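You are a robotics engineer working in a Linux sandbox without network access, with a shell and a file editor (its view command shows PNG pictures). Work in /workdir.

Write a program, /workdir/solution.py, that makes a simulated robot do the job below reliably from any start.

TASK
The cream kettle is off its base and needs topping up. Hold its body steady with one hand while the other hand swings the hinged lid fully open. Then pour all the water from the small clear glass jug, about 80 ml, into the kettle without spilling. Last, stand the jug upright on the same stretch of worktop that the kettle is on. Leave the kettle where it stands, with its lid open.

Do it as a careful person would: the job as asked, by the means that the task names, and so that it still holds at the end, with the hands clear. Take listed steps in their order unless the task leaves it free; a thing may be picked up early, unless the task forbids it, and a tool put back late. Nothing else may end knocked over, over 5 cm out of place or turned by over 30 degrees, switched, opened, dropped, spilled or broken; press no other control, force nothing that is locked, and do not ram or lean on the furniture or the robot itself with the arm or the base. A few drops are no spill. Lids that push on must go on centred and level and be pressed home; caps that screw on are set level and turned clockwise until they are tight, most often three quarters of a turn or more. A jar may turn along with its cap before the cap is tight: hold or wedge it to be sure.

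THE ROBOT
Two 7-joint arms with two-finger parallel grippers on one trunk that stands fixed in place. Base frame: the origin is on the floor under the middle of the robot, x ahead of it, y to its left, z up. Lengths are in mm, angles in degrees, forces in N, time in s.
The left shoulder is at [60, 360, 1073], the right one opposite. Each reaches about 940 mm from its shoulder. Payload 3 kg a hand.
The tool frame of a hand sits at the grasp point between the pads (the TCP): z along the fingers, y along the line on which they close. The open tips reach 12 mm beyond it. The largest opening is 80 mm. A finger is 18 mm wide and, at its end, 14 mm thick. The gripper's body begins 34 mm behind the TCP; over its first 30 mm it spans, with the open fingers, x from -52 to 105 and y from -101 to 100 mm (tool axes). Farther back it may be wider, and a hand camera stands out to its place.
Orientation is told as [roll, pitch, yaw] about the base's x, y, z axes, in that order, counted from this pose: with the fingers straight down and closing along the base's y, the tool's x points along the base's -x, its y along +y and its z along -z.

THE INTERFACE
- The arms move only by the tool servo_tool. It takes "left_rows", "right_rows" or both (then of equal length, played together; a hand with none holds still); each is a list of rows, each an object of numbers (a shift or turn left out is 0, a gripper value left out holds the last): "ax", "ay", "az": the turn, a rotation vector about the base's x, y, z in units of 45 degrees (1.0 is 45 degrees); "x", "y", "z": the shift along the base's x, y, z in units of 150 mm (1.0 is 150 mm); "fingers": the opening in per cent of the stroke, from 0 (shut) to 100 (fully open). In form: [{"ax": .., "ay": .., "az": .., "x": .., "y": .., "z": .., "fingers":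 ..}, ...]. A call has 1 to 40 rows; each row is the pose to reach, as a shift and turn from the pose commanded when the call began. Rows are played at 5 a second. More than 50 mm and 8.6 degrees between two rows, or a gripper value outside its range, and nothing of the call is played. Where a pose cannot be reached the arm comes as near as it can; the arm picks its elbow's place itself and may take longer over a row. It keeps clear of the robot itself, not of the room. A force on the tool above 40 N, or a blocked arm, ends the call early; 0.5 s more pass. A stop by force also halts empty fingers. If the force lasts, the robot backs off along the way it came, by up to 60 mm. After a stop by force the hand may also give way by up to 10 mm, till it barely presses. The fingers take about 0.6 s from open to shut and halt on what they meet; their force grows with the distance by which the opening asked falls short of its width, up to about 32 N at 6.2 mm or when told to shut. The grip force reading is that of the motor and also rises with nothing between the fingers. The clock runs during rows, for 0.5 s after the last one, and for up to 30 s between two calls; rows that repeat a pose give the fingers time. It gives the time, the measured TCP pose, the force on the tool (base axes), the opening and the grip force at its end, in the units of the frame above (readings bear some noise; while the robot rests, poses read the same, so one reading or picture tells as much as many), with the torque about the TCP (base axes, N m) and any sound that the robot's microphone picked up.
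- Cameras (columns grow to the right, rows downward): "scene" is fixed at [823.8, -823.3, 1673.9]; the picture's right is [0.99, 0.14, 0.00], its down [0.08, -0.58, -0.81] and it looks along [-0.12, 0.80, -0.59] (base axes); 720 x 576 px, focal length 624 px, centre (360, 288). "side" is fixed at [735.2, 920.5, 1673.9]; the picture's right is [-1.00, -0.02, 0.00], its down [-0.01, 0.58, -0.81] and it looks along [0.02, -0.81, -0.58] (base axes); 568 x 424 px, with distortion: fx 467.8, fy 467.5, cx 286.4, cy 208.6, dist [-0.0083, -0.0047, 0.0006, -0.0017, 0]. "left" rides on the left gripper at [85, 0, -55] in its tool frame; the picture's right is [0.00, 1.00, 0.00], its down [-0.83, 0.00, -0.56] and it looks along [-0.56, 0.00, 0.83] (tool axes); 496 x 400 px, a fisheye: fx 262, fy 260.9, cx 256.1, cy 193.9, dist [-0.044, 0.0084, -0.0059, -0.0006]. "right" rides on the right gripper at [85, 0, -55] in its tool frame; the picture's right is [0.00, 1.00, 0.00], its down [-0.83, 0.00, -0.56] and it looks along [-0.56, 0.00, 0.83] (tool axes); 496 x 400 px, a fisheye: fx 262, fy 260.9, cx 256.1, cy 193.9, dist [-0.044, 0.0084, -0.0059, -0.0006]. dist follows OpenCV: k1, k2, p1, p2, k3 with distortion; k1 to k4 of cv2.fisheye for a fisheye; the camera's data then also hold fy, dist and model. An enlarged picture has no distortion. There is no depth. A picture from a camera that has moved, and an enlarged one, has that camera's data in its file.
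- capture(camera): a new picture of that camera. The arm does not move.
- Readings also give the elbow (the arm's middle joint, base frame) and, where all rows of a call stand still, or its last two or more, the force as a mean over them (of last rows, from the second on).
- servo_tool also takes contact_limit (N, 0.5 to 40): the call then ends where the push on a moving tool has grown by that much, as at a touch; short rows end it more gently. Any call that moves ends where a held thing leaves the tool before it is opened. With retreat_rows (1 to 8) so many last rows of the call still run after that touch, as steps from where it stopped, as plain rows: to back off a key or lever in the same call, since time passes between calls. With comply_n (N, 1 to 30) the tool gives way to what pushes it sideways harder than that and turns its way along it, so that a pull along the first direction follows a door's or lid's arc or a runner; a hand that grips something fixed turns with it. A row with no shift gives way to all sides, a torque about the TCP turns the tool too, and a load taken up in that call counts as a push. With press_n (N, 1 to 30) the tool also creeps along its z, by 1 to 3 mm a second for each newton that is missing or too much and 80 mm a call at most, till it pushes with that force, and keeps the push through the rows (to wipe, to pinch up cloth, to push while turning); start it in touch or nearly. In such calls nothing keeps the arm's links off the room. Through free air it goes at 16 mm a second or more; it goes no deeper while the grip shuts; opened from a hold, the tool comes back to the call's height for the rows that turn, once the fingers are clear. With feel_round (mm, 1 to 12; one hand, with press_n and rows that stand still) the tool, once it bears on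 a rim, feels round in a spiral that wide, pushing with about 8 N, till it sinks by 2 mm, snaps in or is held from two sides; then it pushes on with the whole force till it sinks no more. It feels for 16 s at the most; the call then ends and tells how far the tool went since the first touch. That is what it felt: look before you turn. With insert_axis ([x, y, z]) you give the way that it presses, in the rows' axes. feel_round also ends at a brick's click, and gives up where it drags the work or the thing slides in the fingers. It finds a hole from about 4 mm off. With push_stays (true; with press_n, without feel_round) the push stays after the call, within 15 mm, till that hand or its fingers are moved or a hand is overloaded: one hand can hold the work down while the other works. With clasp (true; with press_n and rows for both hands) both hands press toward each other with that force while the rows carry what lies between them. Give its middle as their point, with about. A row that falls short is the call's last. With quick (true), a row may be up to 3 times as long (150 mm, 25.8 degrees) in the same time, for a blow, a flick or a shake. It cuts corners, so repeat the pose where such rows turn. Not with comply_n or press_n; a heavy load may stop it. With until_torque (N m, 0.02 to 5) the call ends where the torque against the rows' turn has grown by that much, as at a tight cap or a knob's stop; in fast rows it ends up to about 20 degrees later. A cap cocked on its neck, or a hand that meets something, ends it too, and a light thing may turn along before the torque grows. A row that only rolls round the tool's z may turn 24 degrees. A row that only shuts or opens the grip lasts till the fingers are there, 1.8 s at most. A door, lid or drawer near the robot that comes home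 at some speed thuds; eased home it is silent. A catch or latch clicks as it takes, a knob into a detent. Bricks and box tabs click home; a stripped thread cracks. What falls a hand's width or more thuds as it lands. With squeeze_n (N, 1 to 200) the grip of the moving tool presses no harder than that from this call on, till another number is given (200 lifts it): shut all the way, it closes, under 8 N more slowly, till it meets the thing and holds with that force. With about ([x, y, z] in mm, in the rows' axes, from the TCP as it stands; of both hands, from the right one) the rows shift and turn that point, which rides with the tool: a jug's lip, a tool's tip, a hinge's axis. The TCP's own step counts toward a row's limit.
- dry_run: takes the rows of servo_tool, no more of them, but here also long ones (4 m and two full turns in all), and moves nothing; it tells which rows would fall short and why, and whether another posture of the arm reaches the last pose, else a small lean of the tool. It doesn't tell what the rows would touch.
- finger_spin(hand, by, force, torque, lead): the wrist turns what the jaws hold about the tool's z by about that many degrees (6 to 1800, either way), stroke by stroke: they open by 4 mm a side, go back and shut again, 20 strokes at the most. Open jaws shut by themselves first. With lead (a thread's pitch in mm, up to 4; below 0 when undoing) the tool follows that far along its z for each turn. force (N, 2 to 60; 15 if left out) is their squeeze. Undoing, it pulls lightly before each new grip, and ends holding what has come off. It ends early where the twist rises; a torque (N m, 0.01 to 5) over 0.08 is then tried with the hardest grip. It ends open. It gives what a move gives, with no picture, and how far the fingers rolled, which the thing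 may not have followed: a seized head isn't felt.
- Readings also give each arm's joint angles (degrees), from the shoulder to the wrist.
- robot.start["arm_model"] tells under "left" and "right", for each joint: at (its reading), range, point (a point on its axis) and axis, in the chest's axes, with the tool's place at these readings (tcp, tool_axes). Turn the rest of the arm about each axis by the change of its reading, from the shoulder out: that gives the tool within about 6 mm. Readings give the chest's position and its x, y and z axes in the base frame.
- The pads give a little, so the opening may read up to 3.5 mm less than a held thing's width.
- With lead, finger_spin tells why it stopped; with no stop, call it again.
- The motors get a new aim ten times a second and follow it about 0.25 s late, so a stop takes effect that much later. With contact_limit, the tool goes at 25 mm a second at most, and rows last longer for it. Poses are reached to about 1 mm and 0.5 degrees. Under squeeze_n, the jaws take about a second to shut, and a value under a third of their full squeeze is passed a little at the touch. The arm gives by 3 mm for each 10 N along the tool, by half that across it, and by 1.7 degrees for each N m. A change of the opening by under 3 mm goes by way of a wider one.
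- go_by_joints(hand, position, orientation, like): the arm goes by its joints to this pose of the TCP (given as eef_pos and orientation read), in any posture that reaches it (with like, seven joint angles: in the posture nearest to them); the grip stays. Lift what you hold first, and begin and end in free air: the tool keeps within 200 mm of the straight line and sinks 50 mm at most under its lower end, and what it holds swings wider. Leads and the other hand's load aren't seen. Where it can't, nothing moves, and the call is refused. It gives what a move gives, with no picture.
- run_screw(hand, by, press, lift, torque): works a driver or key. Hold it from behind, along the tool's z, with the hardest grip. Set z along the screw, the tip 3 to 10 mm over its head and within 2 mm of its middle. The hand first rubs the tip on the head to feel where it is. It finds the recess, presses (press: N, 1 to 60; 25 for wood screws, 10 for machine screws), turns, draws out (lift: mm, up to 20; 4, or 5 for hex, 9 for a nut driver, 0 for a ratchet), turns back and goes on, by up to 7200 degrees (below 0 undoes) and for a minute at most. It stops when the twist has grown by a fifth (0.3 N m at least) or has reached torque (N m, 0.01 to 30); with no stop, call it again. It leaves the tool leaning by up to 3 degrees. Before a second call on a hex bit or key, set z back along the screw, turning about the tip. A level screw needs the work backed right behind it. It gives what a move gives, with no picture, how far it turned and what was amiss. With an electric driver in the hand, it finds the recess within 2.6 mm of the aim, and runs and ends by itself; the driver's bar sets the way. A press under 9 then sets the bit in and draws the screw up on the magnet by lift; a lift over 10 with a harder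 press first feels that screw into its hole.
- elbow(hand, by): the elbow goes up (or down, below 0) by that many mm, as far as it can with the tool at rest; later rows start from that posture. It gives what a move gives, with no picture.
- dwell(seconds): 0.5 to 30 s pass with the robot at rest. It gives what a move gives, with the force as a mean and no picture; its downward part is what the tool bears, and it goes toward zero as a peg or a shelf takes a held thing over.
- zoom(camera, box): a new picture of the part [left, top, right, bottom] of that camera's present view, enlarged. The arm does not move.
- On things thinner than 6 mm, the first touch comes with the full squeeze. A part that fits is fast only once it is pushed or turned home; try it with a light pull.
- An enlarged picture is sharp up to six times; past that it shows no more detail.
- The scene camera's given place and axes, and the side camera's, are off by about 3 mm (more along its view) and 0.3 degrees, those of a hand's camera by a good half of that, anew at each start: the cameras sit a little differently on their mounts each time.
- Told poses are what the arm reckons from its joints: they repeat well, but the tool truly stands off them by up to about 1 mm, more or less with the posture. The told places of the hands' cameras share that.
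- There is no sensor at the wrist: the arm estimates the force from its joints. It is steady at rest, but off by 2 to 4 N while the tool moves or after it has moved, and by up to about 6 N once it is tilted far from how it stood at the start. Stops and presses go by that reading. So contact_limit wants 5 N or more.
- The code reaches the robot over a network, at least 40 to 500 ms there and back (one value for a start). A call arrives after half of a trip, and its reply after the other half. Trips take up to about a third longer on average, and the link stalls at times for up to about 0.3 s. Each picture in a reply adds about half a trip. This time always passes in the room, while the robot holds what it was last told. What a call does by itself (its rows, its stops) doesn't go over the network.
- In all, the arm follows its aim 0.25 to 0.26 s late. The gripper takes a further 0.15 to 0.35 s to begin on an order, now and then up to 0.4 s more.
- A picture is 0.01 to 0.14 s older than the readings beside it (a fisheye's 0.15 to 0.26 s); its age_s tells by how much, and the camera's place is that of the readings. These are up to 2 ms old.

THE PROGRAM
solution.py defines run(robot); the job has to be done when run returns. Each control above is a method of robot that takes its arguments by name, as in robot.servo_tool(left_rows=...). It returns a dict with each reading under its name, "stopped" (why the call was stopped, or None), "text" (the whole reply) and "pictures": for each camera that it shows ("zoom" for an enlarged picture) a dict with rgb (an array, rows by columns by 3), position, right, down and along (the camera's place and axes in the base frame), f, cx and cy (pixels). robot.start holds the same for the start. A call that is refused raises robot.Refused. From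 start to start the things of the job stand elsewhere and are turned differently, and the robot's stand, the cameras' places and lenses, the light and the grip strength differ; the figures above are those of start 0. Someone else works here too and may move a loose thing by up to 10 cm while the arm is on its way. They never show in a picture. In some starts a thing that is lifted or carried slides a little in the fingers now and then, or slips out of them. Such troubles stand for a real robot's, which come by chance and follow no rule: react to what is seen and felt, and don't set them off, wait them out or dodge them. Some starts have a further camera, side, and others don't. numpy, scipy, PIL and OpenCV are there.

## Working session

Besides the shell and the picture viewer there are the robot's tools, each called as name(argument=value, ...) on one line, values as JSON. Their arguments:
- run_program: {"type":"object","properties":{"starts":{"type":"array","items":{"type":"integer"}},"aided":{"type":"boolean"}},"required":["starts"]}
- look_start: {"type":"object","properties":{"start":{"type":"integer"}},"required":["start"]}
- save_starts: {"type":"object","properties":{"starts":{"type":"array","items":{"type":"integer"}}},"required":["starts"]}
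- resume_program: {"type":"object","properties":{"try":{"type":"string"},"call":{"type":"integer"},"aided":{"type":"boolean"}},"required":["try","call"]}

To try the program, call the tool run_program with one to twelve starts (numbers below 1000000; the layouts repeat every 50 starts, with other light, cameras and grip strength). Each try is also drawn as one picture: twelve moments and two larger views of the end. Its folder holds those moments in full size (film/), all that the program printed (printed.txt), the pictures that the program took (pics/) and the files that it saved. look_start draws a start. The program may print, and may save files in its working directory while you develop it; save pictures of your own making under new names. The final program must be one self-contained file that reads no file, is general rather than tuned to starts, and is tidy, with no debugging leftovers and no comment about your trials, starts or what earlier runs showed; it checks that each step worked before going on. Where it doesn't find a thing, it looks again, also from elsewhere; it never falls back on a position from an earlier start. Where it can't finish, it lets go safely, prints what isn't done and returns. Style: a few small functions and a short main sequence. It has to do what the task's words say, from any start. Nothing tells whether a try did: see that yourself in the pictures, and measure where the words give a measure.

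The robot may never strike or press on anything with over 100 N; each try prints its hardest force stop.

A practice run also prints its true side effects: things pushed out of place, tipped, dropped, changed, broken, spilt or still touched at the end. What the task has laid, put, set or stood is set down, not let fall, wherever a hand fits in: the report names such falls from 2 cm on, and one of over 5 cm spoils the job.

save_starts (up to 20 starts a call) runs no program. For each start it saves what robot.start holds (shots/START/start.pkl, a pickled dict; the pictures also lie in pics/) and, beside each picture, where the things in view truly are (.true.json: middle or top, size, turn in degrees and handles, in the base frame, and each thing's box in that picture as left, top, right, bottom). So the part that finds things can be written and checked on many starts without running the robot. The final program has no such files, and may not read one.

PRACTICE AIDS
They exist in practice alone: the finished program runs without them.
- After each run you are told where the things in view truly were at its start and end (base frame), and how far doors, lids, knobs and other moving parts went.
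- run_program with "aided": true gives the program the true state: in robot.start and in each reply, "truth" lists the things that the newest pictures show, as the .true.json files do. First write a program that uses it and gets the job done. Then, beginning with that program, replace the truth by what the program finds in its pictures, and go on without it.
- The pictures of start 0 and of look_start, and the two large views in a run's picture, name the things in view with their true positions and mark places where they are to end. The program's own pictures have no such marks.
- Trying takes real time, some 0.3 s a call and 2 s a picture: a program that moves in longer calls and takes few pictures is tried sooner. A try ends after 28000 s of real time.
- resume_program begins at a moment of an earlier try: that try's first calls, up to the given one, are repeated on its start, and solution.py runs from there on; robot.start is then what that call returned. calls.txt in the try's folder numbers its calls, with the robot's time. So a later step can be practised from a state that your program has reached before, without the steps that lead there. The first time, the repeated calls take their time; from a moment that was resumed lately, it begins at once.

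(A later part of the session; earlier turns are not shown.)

```bash
cd /workdir && cat runs/010_start2/solution.py; cat runs/010_start2/trace.txt | cut -c1-170; cat mont.py; cat shots/0/pics/000_scene.true.json | head -c 3500
```

```text
import sys; sys.path.insert(0,'/workdir')
from core import *
import core, dev, tracer
def run(robot):
    robot=tracer.Tr(robot);b=dev.Bot(robot);T=robot.truth
    K=dev.kettle_truth(T);J=dev.jug_truth(T);t=T['right sink unit worktop'];W=standing(*t['top'][:2],t['yaw']+90)
    rd=dict(robot.start);L,R=Arm(robot,'left',rd),Arm(robot,'right',rd)
    room=room_solids(W)+[solid(W,[200,100,60],[200,400,60],padding=75)]
    P=[(p,a,o) for a,o in((L,R),(R,L)) for p in lid_plans(a.chain,o.chain,K,room+jug_solids(J),500)]
    (c,hold,sw),H,O=min(P,key=lambda p:p[0][0])
    def go(a,q,lid,grasp=None):
        o=R if a is L else L
        S=room+kettle_solids(K)+lid_solids(K,lid)+arm_solids(o.chain,o.joints,o.gap)+(jug_solids(J) if grasp is None else [])
        r=route(a.chain,a.joints,q,finger_balls(80) if grasp is None else jug_balls(grasp),S,grasp);print('route',len(r));a.swing(r)
    go(H,hold.joints[0],0);H.grip(36 if (inv(K)@hold.path[-1])[0,3]<0 else 56);print(H.slide(hold.path),H.grip(0))
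    go(O,sw.joints[0],0);O.grip(56);print(O.slide(sw.path[:4]),O.grip(0,12));print(O.slide(sw.path[4:12],25,15));O.grip(56);O.slide(sw.path[12:])
    go(O,O.chain.rest,82);H.grip(36);H.slide(hold.path[0]);go(H,H.chain.rest,82)
    core.HEIGHTS=105,115
    c,pick,pour=min(jug_plans(L.chain,J,K,room+arm_solids(R.chain,R.joints),1000),key=lambda p:p[0])
    import feas;print(feas.desc((c,pick,pour),J,K));g=inv(J)@pick.path[3]
    go(L,pick.joints[0],82);L.grip(80);print(L.slide(pick.path[:4],60),L.grip(0));b.zoom('left',place(J,50*Z),80);L.slide(pick.path[4:],50);b.zoom('left',place(L.pose@inv(g),50*Z),80)
    go(L,pour.joints[0],82,g);L.slide(pour.path[:8],60,20);print('call',robot.n)
    import pickle;pickle.dump((K,J,g,tuple(pick),tuple(pour)),open('plan.pkl','wb'))
    for i in range(8,13):
        L.slide(pour.path[i],60,6)
        b.zoom('scene',place(K,270*Z),130)
        if i in(8,12): b.zoom('left',place(L.pose@inv(g),50*Z),80)
    L.slide(pour.path[::-1],100,30);go(L,pick.joints[-1],82,g);L.slide(pick.path[3],30);b.zoom('left',place(J,50*Z),80);L.grip(80);L.slide(pick.path[0]);b.zoom('scene',place(J,50*Z),80)
1 5.7 go_by l dq 3.1 [605.0, 195.8, 1251.3] F [0.1, 0.6, -0.2] gap 80.1 q [2, 14, 2, 77, 35, 109, 32]  
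2 7.6 go_by l dq 2.3 [710.9, 130.8, 1073.6] F [2.1, -1.0, -0.4] gap 80.1 q [5, 43, -4, 70, 70, 106, 57]  
3 9.5 servo l n3 [710.9, 131.0, 1073.4] F [2.5, -0.5, 0.0] gap 56.0 q [5, 43, -4, 71, 70, 105, 57]  
4 11.8 servo l n7 [679.8, 64.9, 1055.5] F [3.2, -1.7, -1.1] gap 56.0 q [10, 39, -2, 80, 71, 98, 54]  
5 13.7 servo l n3 [679.8, 64.9, 1055.6] F [3.2, -1.8, -0.6] gap 23.0 q [10, 39, -2, 80, 71, 98, 55]  
6 16.3 go_by r dq 6.3 [552.9, -23.8, 1192.2] F [-0.5, -0.8, 1.6] gap 80.1 q [23, -5, 11, 112, 2, 55, -2]  
7 18.2 servo r n3 [552.9, -23.9, 1192.1] F [-0.4, -0.1, 1.4] gap 56.0 q [23, -5, 11, 112, 2, 55, -2]  
8 20.0 servo r n4 [569.0, -14.4, 1135.3] F [1.0, 1.2, -0.3] gap 56.0 q [23, 0, 11, 115, 0, 47, -1]  
9 23.5 servo r n3 [569.1, -13.6, 1135.3] F [0.7, 1.1, 0.8] gap 23.2 q [23, 0, 11, 114, 0, 47, -1]  
10 29.2 servo r n24 [639.7, 36.2, 1190.3] F [-2.5, -3.3, 3.3] gap 23.2 q [22, 26, 18, 67, -8, 83, 3]  
11 31.1 servo r n3 [639.9, 36.5, 1188.6] F [1.9, -1.1, 0.8] gap 56.3 q [22, 26, 18, 68, -8, 82, 3]  
12 32.9 servo r n4 [637.3, 34.4, 1237.6] F [0.3, 0.1, -0.2] gap 56.3 q [23, 28, 18, 56, -8, 91, 3]  
13 34.6 go_by r dq 2.2 [523.3, -64.7, 1366.0] F [0.5, 1.0, 2.8] gap 56.3 q [19, 5, 15, 69, -3, 104, 16]  
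14 36.4 go_by r dq 0.3 [376.2, -165.0, 1441.5] F [0.7, -0.5, 1.4] gap 56.3 q [19, -19, 9, 81, 3, 117, 28]  
15 38.1 servo l n3 [679.7, 65.1, 1055.7] F [2.5, -1.2, -1.1] gap 36.1 q [10, 39, -2, 80, 70, 98, 55]  
16 39.8 servo l n4 [711.1, 130.4, 1072.7] F [3.8, -2.8, -3.1] gap 36.1 q [4, 43, -3, 71, 69, 105, 57]  
17 41.8 go_by l dq 0.6 [605.8, 194.4, 1250.2] F [3.5, 0.7, -1.2] gap 36.1 q [4, 14, 0, 78, 35, 108, 32]  
18 43.7 go_by l dq 2.4 [464.4, 305.7, 1408.4] F [-1.1, 1.3, -0.3] gap 36.1 q [6, -16, 1, 84, 1, 112, 7]  
19 47.9 go_by l dq 2.5 [552.7, 353.7, 1200.0] F [-1.3, 3.9, 2.8] gap 36.1 q [9, -5, 9, 112, -46, 94, -14]  
20 50.0 go_by l dq 2.9 [563.2, 279.7, 1006.1] F [-0.6, 2.6, 1.3] gap 36.1 q [15, 5, 15, 140, -92, 78, -36]  
21 52.1 servo l n3 [563.4, 279.8, 1006.4] F [-0.6, 2.4, 0.7] gap 79.8 q [15, 5, 15, 140, -92, 78, -36]  
22 55.0 servo l n10 [619.3, 349.7, 990.6] F [0.0, 0.0, 1.1] gap 79.8 q [9, 10, 9, 136, -102, 71, -34]  
23 57.5 servo l n3 [619.3, 349.4, 991.0] F [0.6, 0.4, 3.6] gap 62.7 q [9, 10, 9, 136, -102, 72, -34]  
24 capture left
25 zoom left
26 60.7 servo l n6 [618.1, 348.8, 1050.3] F [0.5, 2.0, -1.0] gap 62.7 q [9, 2, 9, 136, -99, 69, -42]  
27 capture left
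28 zoom left
29 64.7 go_by l dq 2.4 [519.7, 148.5, 1167.2] F [0.5, 0.5, -0.5] gap 62.7 q [41, -24, -5, 147, -106, 50, -68]  
30 66.7 go_by l dq 3.8 [325.0, 26.0, 1214.7] F [0.9, -0.2, -4.8] gap 62.2 q [74, -50, -21, 158, -114, 30, -92]  
31 68.6 go_by l dq 1.9 [426.1, 10.3, 1256.2] F [-0.2, 0.6, -2.5] gap 62.2 q [45, -31, 4, 142, -106, 36, -77]  
32 70.5 go_by l dq 0.5 [528.3, -17.2, 1222.5] F [-0.4, -0.1, -1.2] gap 62.2 q [19, -12, 27, 127, -98, 44, -62]  
33 75.8 servo l n22 [534.8, -14.7, 1248.1] F [-1.9, -0.5, -4.7] gap 62.2 q [29, -1, 9, 98, 0, 68, -133]  
34 78.5 servo l n9 [540.5, -14.7, 1247.7] F [1.0, 2.4, -3.9] gap 62.2 q [28, 4, 8, 90, 8, 78, -136]  
35 zoom scene
36 capture left
37 zoom left
38 82.7 servo l n8 [545.1, -13.9, 1252.6] F [0.4, 1.4, -3.6] gap 61.9 q [26, 10, 8, 80, 13, 89, -136]  
39 zoom scene
40 86.0 servo l n9 [552.1, -11.8, 1254.4] F [0.9, 2.4, -2.7] gap 61.6 q [23, 17, 8, 70, 20, 100, -135]  
41 zoom scene
42 89.3 servo l n9 [558.5, -9.9, 1254.9] F [2.4, 0.3, -2.0] gap 61.6 q [21, 25, 9, 59, 26, 110, -132]  
43 zoom scene
44 92.5 servo l n8 [566.1, -9.9, 1256.9] F [3.1, 0.5, -2.5] gap 61.6 q [18, 37, 11, 42, 33, 122, -125]  
45 zoom scene
46 capture left
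47 zoom left
48 100.1 servo l n25 [527.7, -17.1, 1221.9] F [-1.7, -0.2, -0.2] gap 61.6 q [17, -12, 28, 127, -98, 43, -62]  
49 102.9 go_by l dq 0.7 [355.8, -4.4, 1310.7] F [0.6, -1.3, -0.2] gap 61.3 q [31, -42, 22, 144, -94, 32, -60]  
REFUSED go_by_joints left it found no way there; nothing moved {'hand': 'left', 'position': [211.46962800170036, 54.8385668851883, 1340.4249971803279], 'orientation': [11
import sys,cv2,numpy as np
def mont(files,out,cols,scale=1.0,labels=None):
    ims=[cv2.imread(f) if isinstance(f,str) else f for f in files]
    ims=[cv2.resize(i,None,fx=scale,fy=scale,interpolation=cv2.INTER_AREA if scale<1 else cv2.INTER_CUBIC) for i in ims]
    h=max(i.shape[0] for i in ims);w=max(i.shape[1] for i in ims)
    rows=(len(ims)+cols-1)//cols
    M=np.zeros((rows*h,cols*w,3),np.uint8)
    for k,i in enumerate(ims):
        r,c=divmod(k,cols);M[r*h:r*h+i.shape[0],c*w:c*w+i.shape[1]]=i
        lab=labels[k] if labels else (files[k][-28:] if isinstance(files[k],str) else str(k))
        cv2.putText(M,str(lab),(c*w+4,r*h+14),0,0.45,(0,255,255),1)
    cv2.imwrite(out,M)
if __name__=='__main__':
    mont(sys.argv[4:],sys.argv[1],int(sys.argv[2]),float(sys.argv[3]))
{"time_s": 0.0, "things": [{"name": "kettle", "centre": [692.0, 60.0, 1008.0], "size": [219.0, 156.0, 196.0], "yaw": -87.0, "tilt": 0, "foot_top_z": [910.0, 1106.0], "handles": [[697.0, -34.0, 1023.0]], "box": [320, 217, 402, 354]}, {"name": "kettle lid", "centre": [691.0, 88.0, 1109.0], "handles": [[689.0, 104.0, 1132.0]], "moves": "turns", "axis": [1.0, 0.06, 0.0], "pivot": [694.0, 30.0, 1109.0], "now": -0.0, "shut_open": [0.0, 82.0], "box": [327, 218, 395, 260]}, {"name": "glass jug", "centre": [756.0, 386.0, 960.0], "size": [108.0, 85.0, 100.0], "yaw": 95.0, "tilt": 0, "foot_top_z": [910.0, 1010.0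], "box": [392, 205, 428, 257]}, {"name": "right sink unit worktop", "top": [838.0, 27.0, 910.0], "size": [747.0, 596.0], "yaw": -90.0}]}
```

View /workdir/runs/010_start2/film.png

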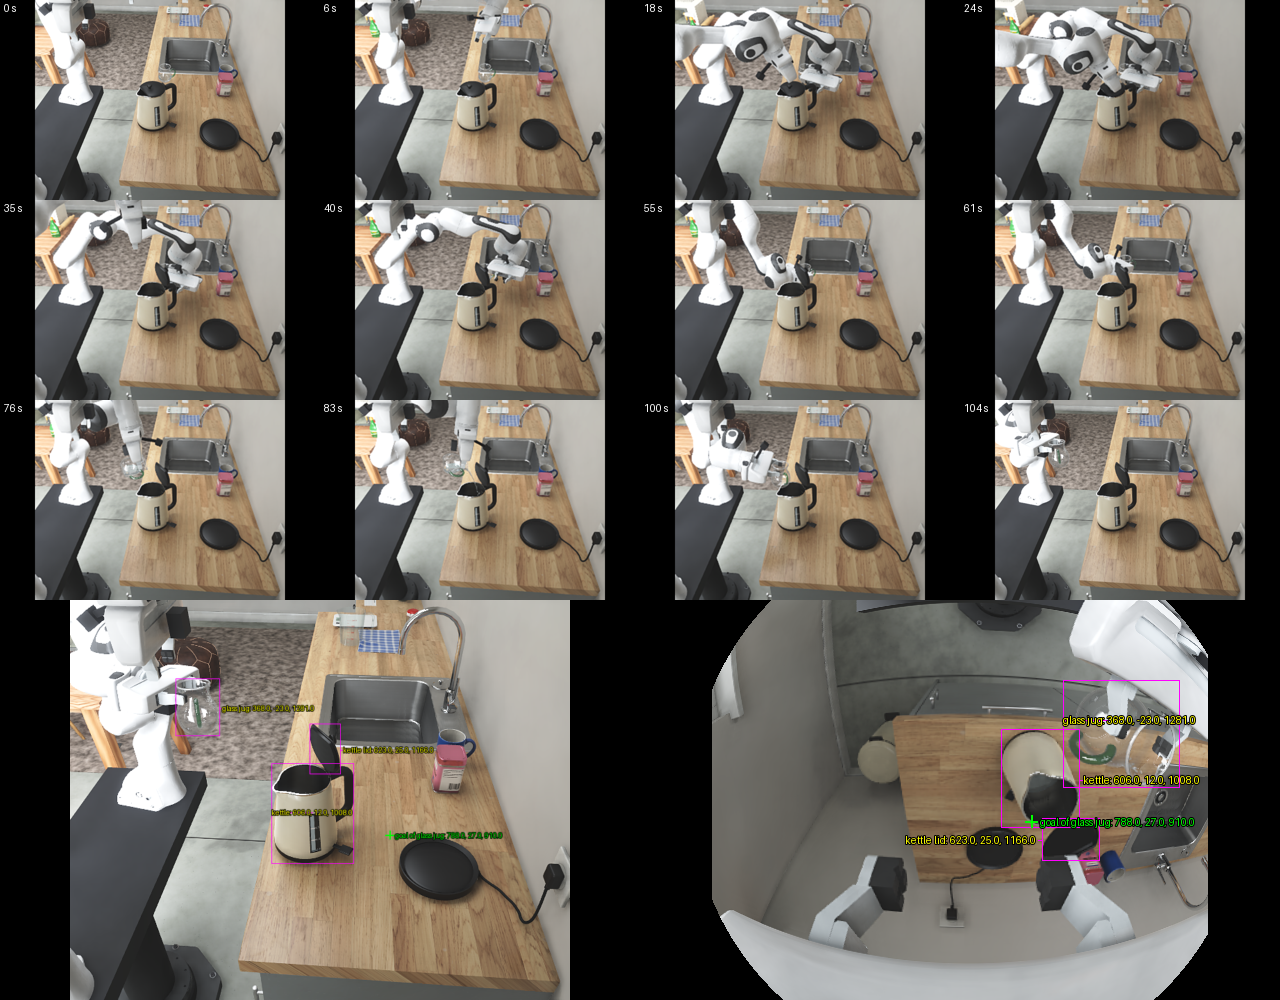

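```bash
cd /workdir && python3 mont.py v/a.png 4 0.62 $(for s in 0 3 7 11 14 19 22 27 5 9 17 25; do echo shots/$s/pics/000_scene.png; done) && python3 mont.py v/b.png 4 0.9 $(for s in 0 3 7 11 19 22; do echo shots/$s/pics/000_left.png shots/$s/pics/000_right.png; done)
```

```text
(no output)
```

View /workdir/v/a.png

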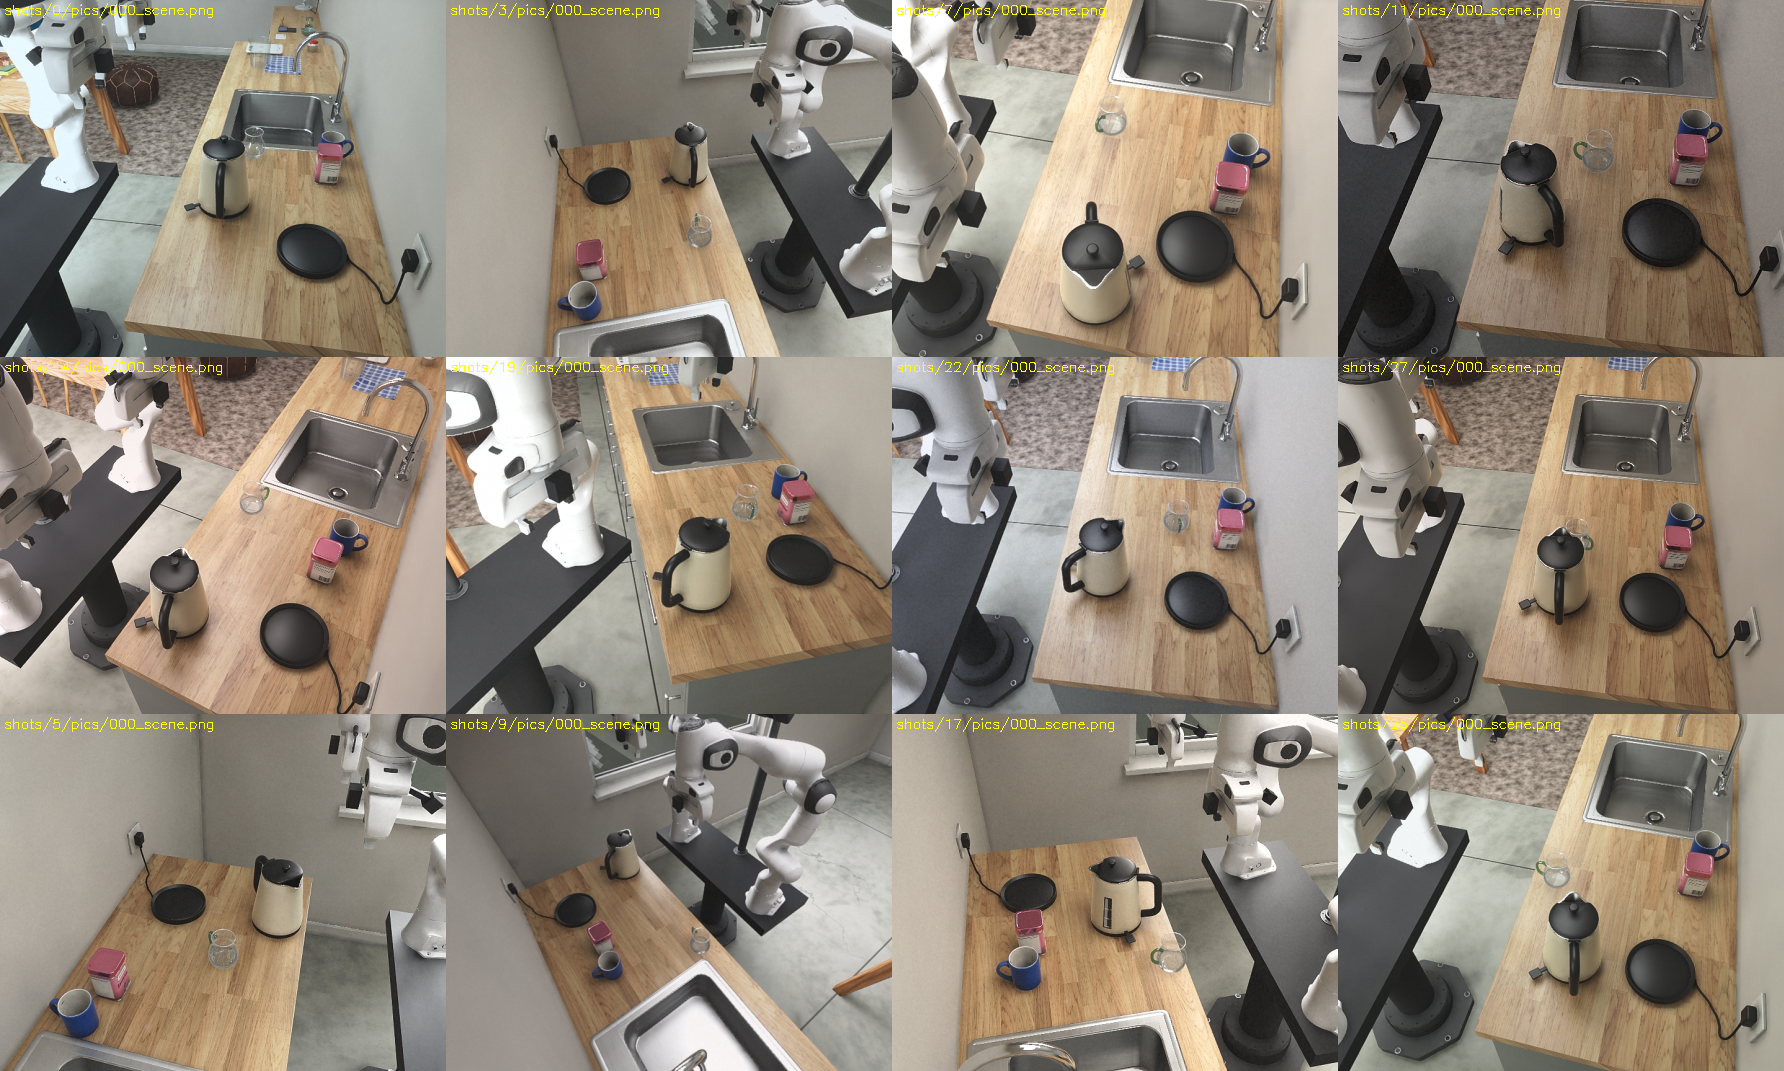

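View /workdir/v/b.png

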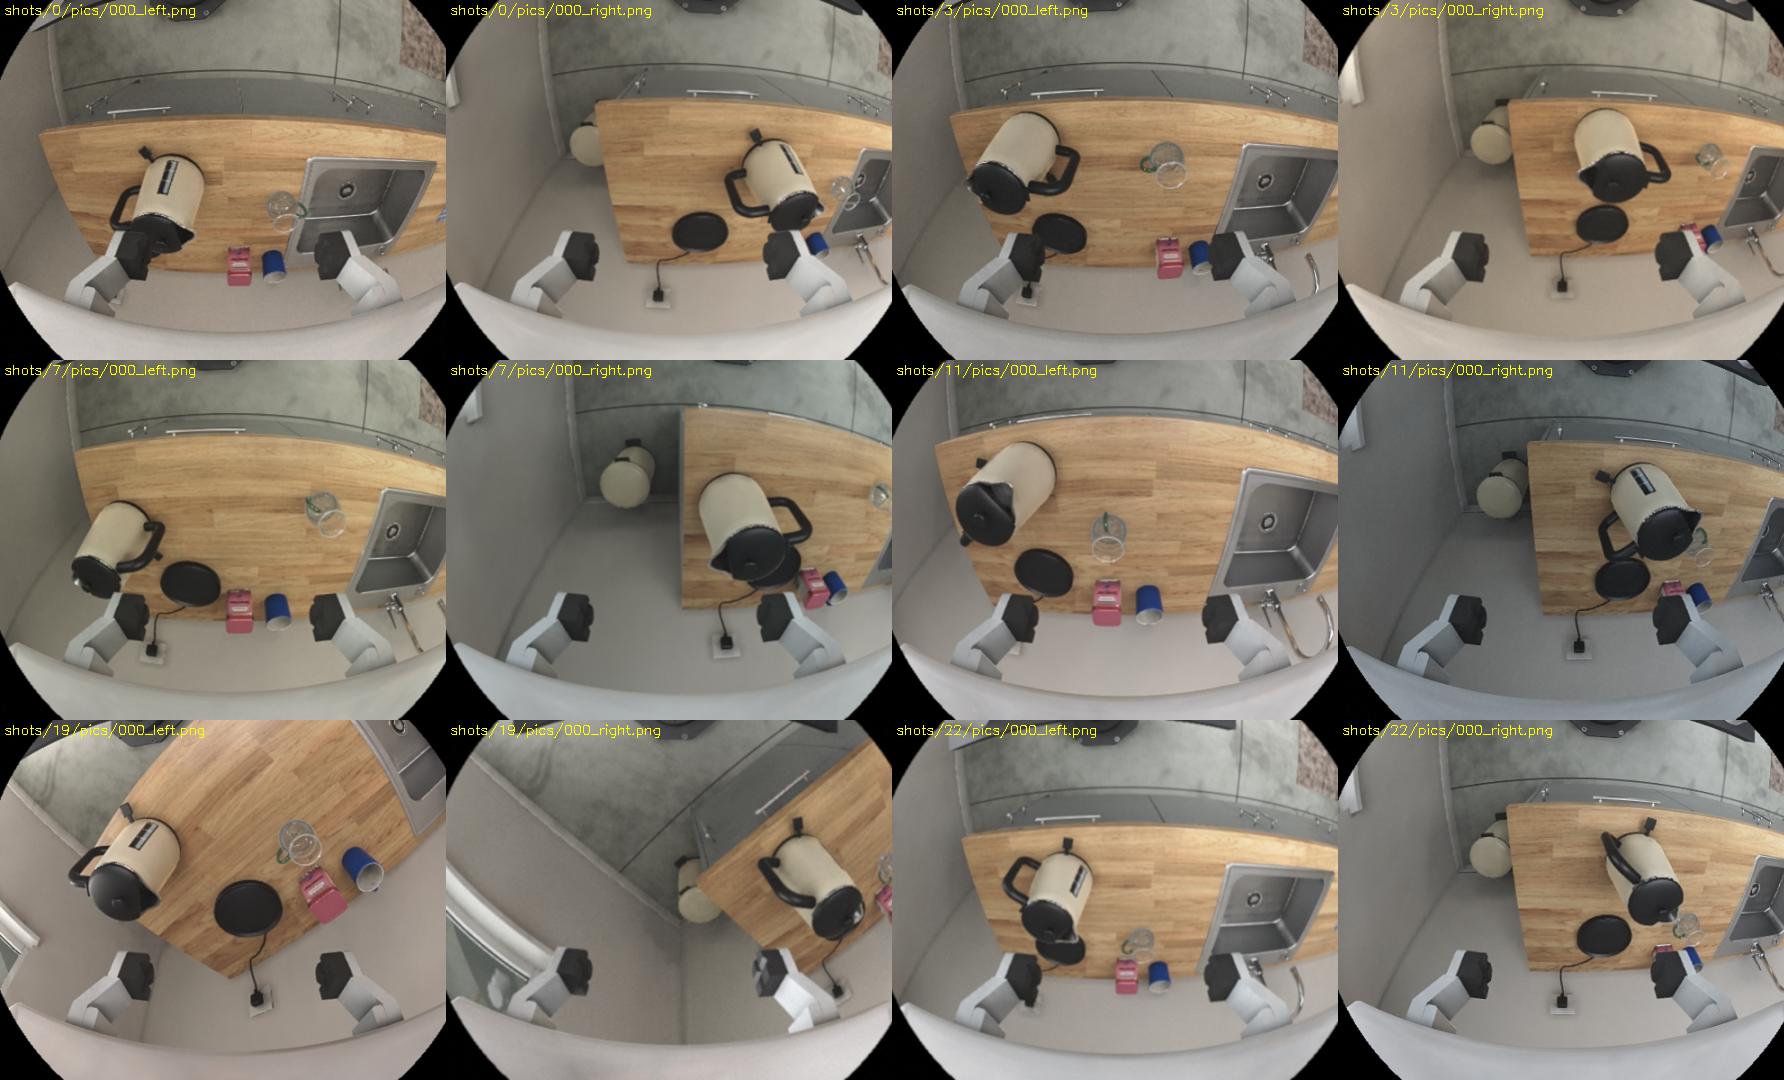

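```bash
cd /workdir && ls runs; for d in runs/*; do echo $d $(ls $d/pics | grep -c png) $(ls $d/pics | grep -c zoom.png); done; ls runs/001*/pics | head -30; cat geo.py; cat runs/011_start14/printed.txt | cut -c1-200 | head -40
```

```text
003_start10
003_start29
004_start28
005_start0
006_start0
007_start0
008_start8
009_start8
010_start14
010_start2
011_start14
011_start64
runs/003_start10 9 5
runs/003_start29 8 4
runs/004_start28 15 7
runs/005_start0 27 4
runs/006_start0 13 3
runs/007_start0 13 0
runs/008_start8 55 2
runs/009_start8 0 0
runs/010_start14 8 2
runs/010_start2 17 9
runs/011_start14 31 0
runs/011_start64 39 0
from core import *
zs=np.array([3,8,20,33,40,50,60,70,74,80,90,95,100]);rs=np.array([30,36,41,42.5,42,39.5,35.5,31,29.7,29.2,30.3,31.8,33.5])-2.3
g=np.stack(np.meshgrid(np.arange(-42,42,1.),np.arange(-42,42,1.),np.arange(3.5,100,1.)),-1).reshape(-1,3)
g=g[np.hypot(g[:,0],g[:,1])<np.interp(g[:,2],zs,rs)]
print('vol at 22.5',(g[:,2]<22.5).sum()/1e3)
o=[]
for t in range(70,126,5):
    s,c=np.sin(np.radians(t)),np.cos(np.radians(t));h=-g[:,0]*s+g[:,2]*c
    o.append((t,round((h<-rs[-1]*s+100*c).sum()/1e3),round(((h<(-rs*s+zs*c)[5:].max())&((g[:,2]<80)|(t<90))).sum()/1e3)))
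print(o)
K=np.eye(4)
def box(x,y,z): return np.stack(np.meshgrid(*[np.linspace(a,b,int((b-a)/18)+2) for a,b in(x,y,z)]),-1).reshape(-1,3)
H=np.r_[box((-19,19),(-101,101),(-110,-35)),box((-52,-29),(-16,16),(-82,-46))]
H=np.r_[np.c_[H,0*H[:,0]],[(93,0,-67,19),(0,0,-135,48),(0,0,-190,52),(0,0,-245,52)]]
lid=lid_swing(82)
near=kettle_solids(K)+[solid(lid,[8,y,195],[8,y,206],52) for y in(-8,8)]
T=np.array([80,90,100,110,120]);hs=np.arange(10,131,10);tw=np.arange(-180,180,20)
def best(G,aside):
    lip=np.degrees(np.arctan2(G[1,2],G[0,2]))+aside;res=[]
    for c in(0,-15):
        P=(shift(X,c)@turn(Z,tw)@shift(X,-15))[:,None,None]@shift(Z,196+hs)[:,None]@turn(Y,T)@shift(-JUG_LIP)@turn(Z,-lip)
        room=np.minimum(clearance(place((P@G)[...,None,:,:],H[:,:3]),H[:,3],near),clearance(place(P[...,None,:,:],JUG_BALLS[:,:3]),JUG_BALLS[:,3],near))
        need=np.where(room<10,hs[None,:,None]+10,10).max(1).max(1);res.append(need)
    return f'{res[0].min()}/{res[1].min()}({(res[1]<=60).sum()})'
for name in('neck','handle'):
  for a in(0,20,40,60,85):
    out=f'{name} a{a}'
    for flip in(0,180):
        G=(shift(Z,80) if name=='neck' else shift(np.array([54,0,72.])))@turn(Z,180)@turn(Y,90+a)@turn(Z,flip)@shift(Z,-3)
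        out+=(' | camdown ' if flip==0 else ' | camup ')+' '.join(best(G,s) for s in(0,30,60,90))
    print(out)
48 80 ([0.0, 0.0, -1.0], 0, 0, 63.4) ([-0.0, -2.0, -3.0], 3, 0, 62.9) ([-5.0, -3.0, -3.0], 53, 60, 62.9) ([-4.0, -3.0, -3.0], 8, 0, 62.9)
48 80 ([-0.0, -0.0, -1.0], 0, 0, 63.2) ([-1.0, -1.0, -2.0], 0, 0, 63.2) ([-1.0, -1.0, -1.0], 60, 60, 63.2) ([-0.0, -0.0, -2.0], 0, 0, 63.2)
25 80 no way
5 80 no way
62 80 ([0.0, 0.0, -1.0], 0, 0, 63.4) ([0.0, 1.0, -2.0], 1, 0, 62.9) ([0.0, -1.0, -2.0], 60, 60, 62.9) ([1.0, 0.0, -3.0], 1, 0, 62.9)
5 83 no way
25 83 ([0.0, 0.0, -0.0], 0, 0, 63.7) ([0.0, 0.0, -1.0], 0, 0, 63.7) ([20.0, -19.0, 20.0], 18, 60, 62.7) ([9.0, -9.0, 5.0], 14, 0, 62.4)
48 84 lost stopped in row 8 (left hand): the held thing left the tool; the commanded pose is now the measured one 1123.5
30 None ([-0.0, -0.0, 1.0], 0, 0, 8.8) ([6.0, 0.0, -5.0], 11, 0, 8.6) ([4.0, 0.0, -6.0], 69, 60, 8.6) ([6.0, 1.0, -5.0], 10, 0, 8.6)ls: cannot access 'runs/009_start8/pics': No such file or directory
ls: cannot access 'runs/009_start8/pics': No such file or directory
ls: cannot access 'runs/001*/pics': No such file or directory
```

```bash
cd /workdir && python3 mont.py v/a.png 4 0.75 runs/003*/pics/*zoom.png runs/004*/pics/*zoom.png; python3 mont.py v/b.png 3 0.85 runs/010_start2/pics/*zoom.png; cat runs/010_start2/pics/$(ls runs/010_start2/pics | grep zoom.json | head -1)
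```

```text
{"position": [594.7, 318.7, 1084.7], "right": [0.7819, -0.6235, 0.0016], "down": [-0.4347, -0.5469, -0.7155], "along": [0.447, 0.5587, -0.6986], "f": 235.1, "cx": 251.9, "cy": 105.6, "age_s": 0.183}
```

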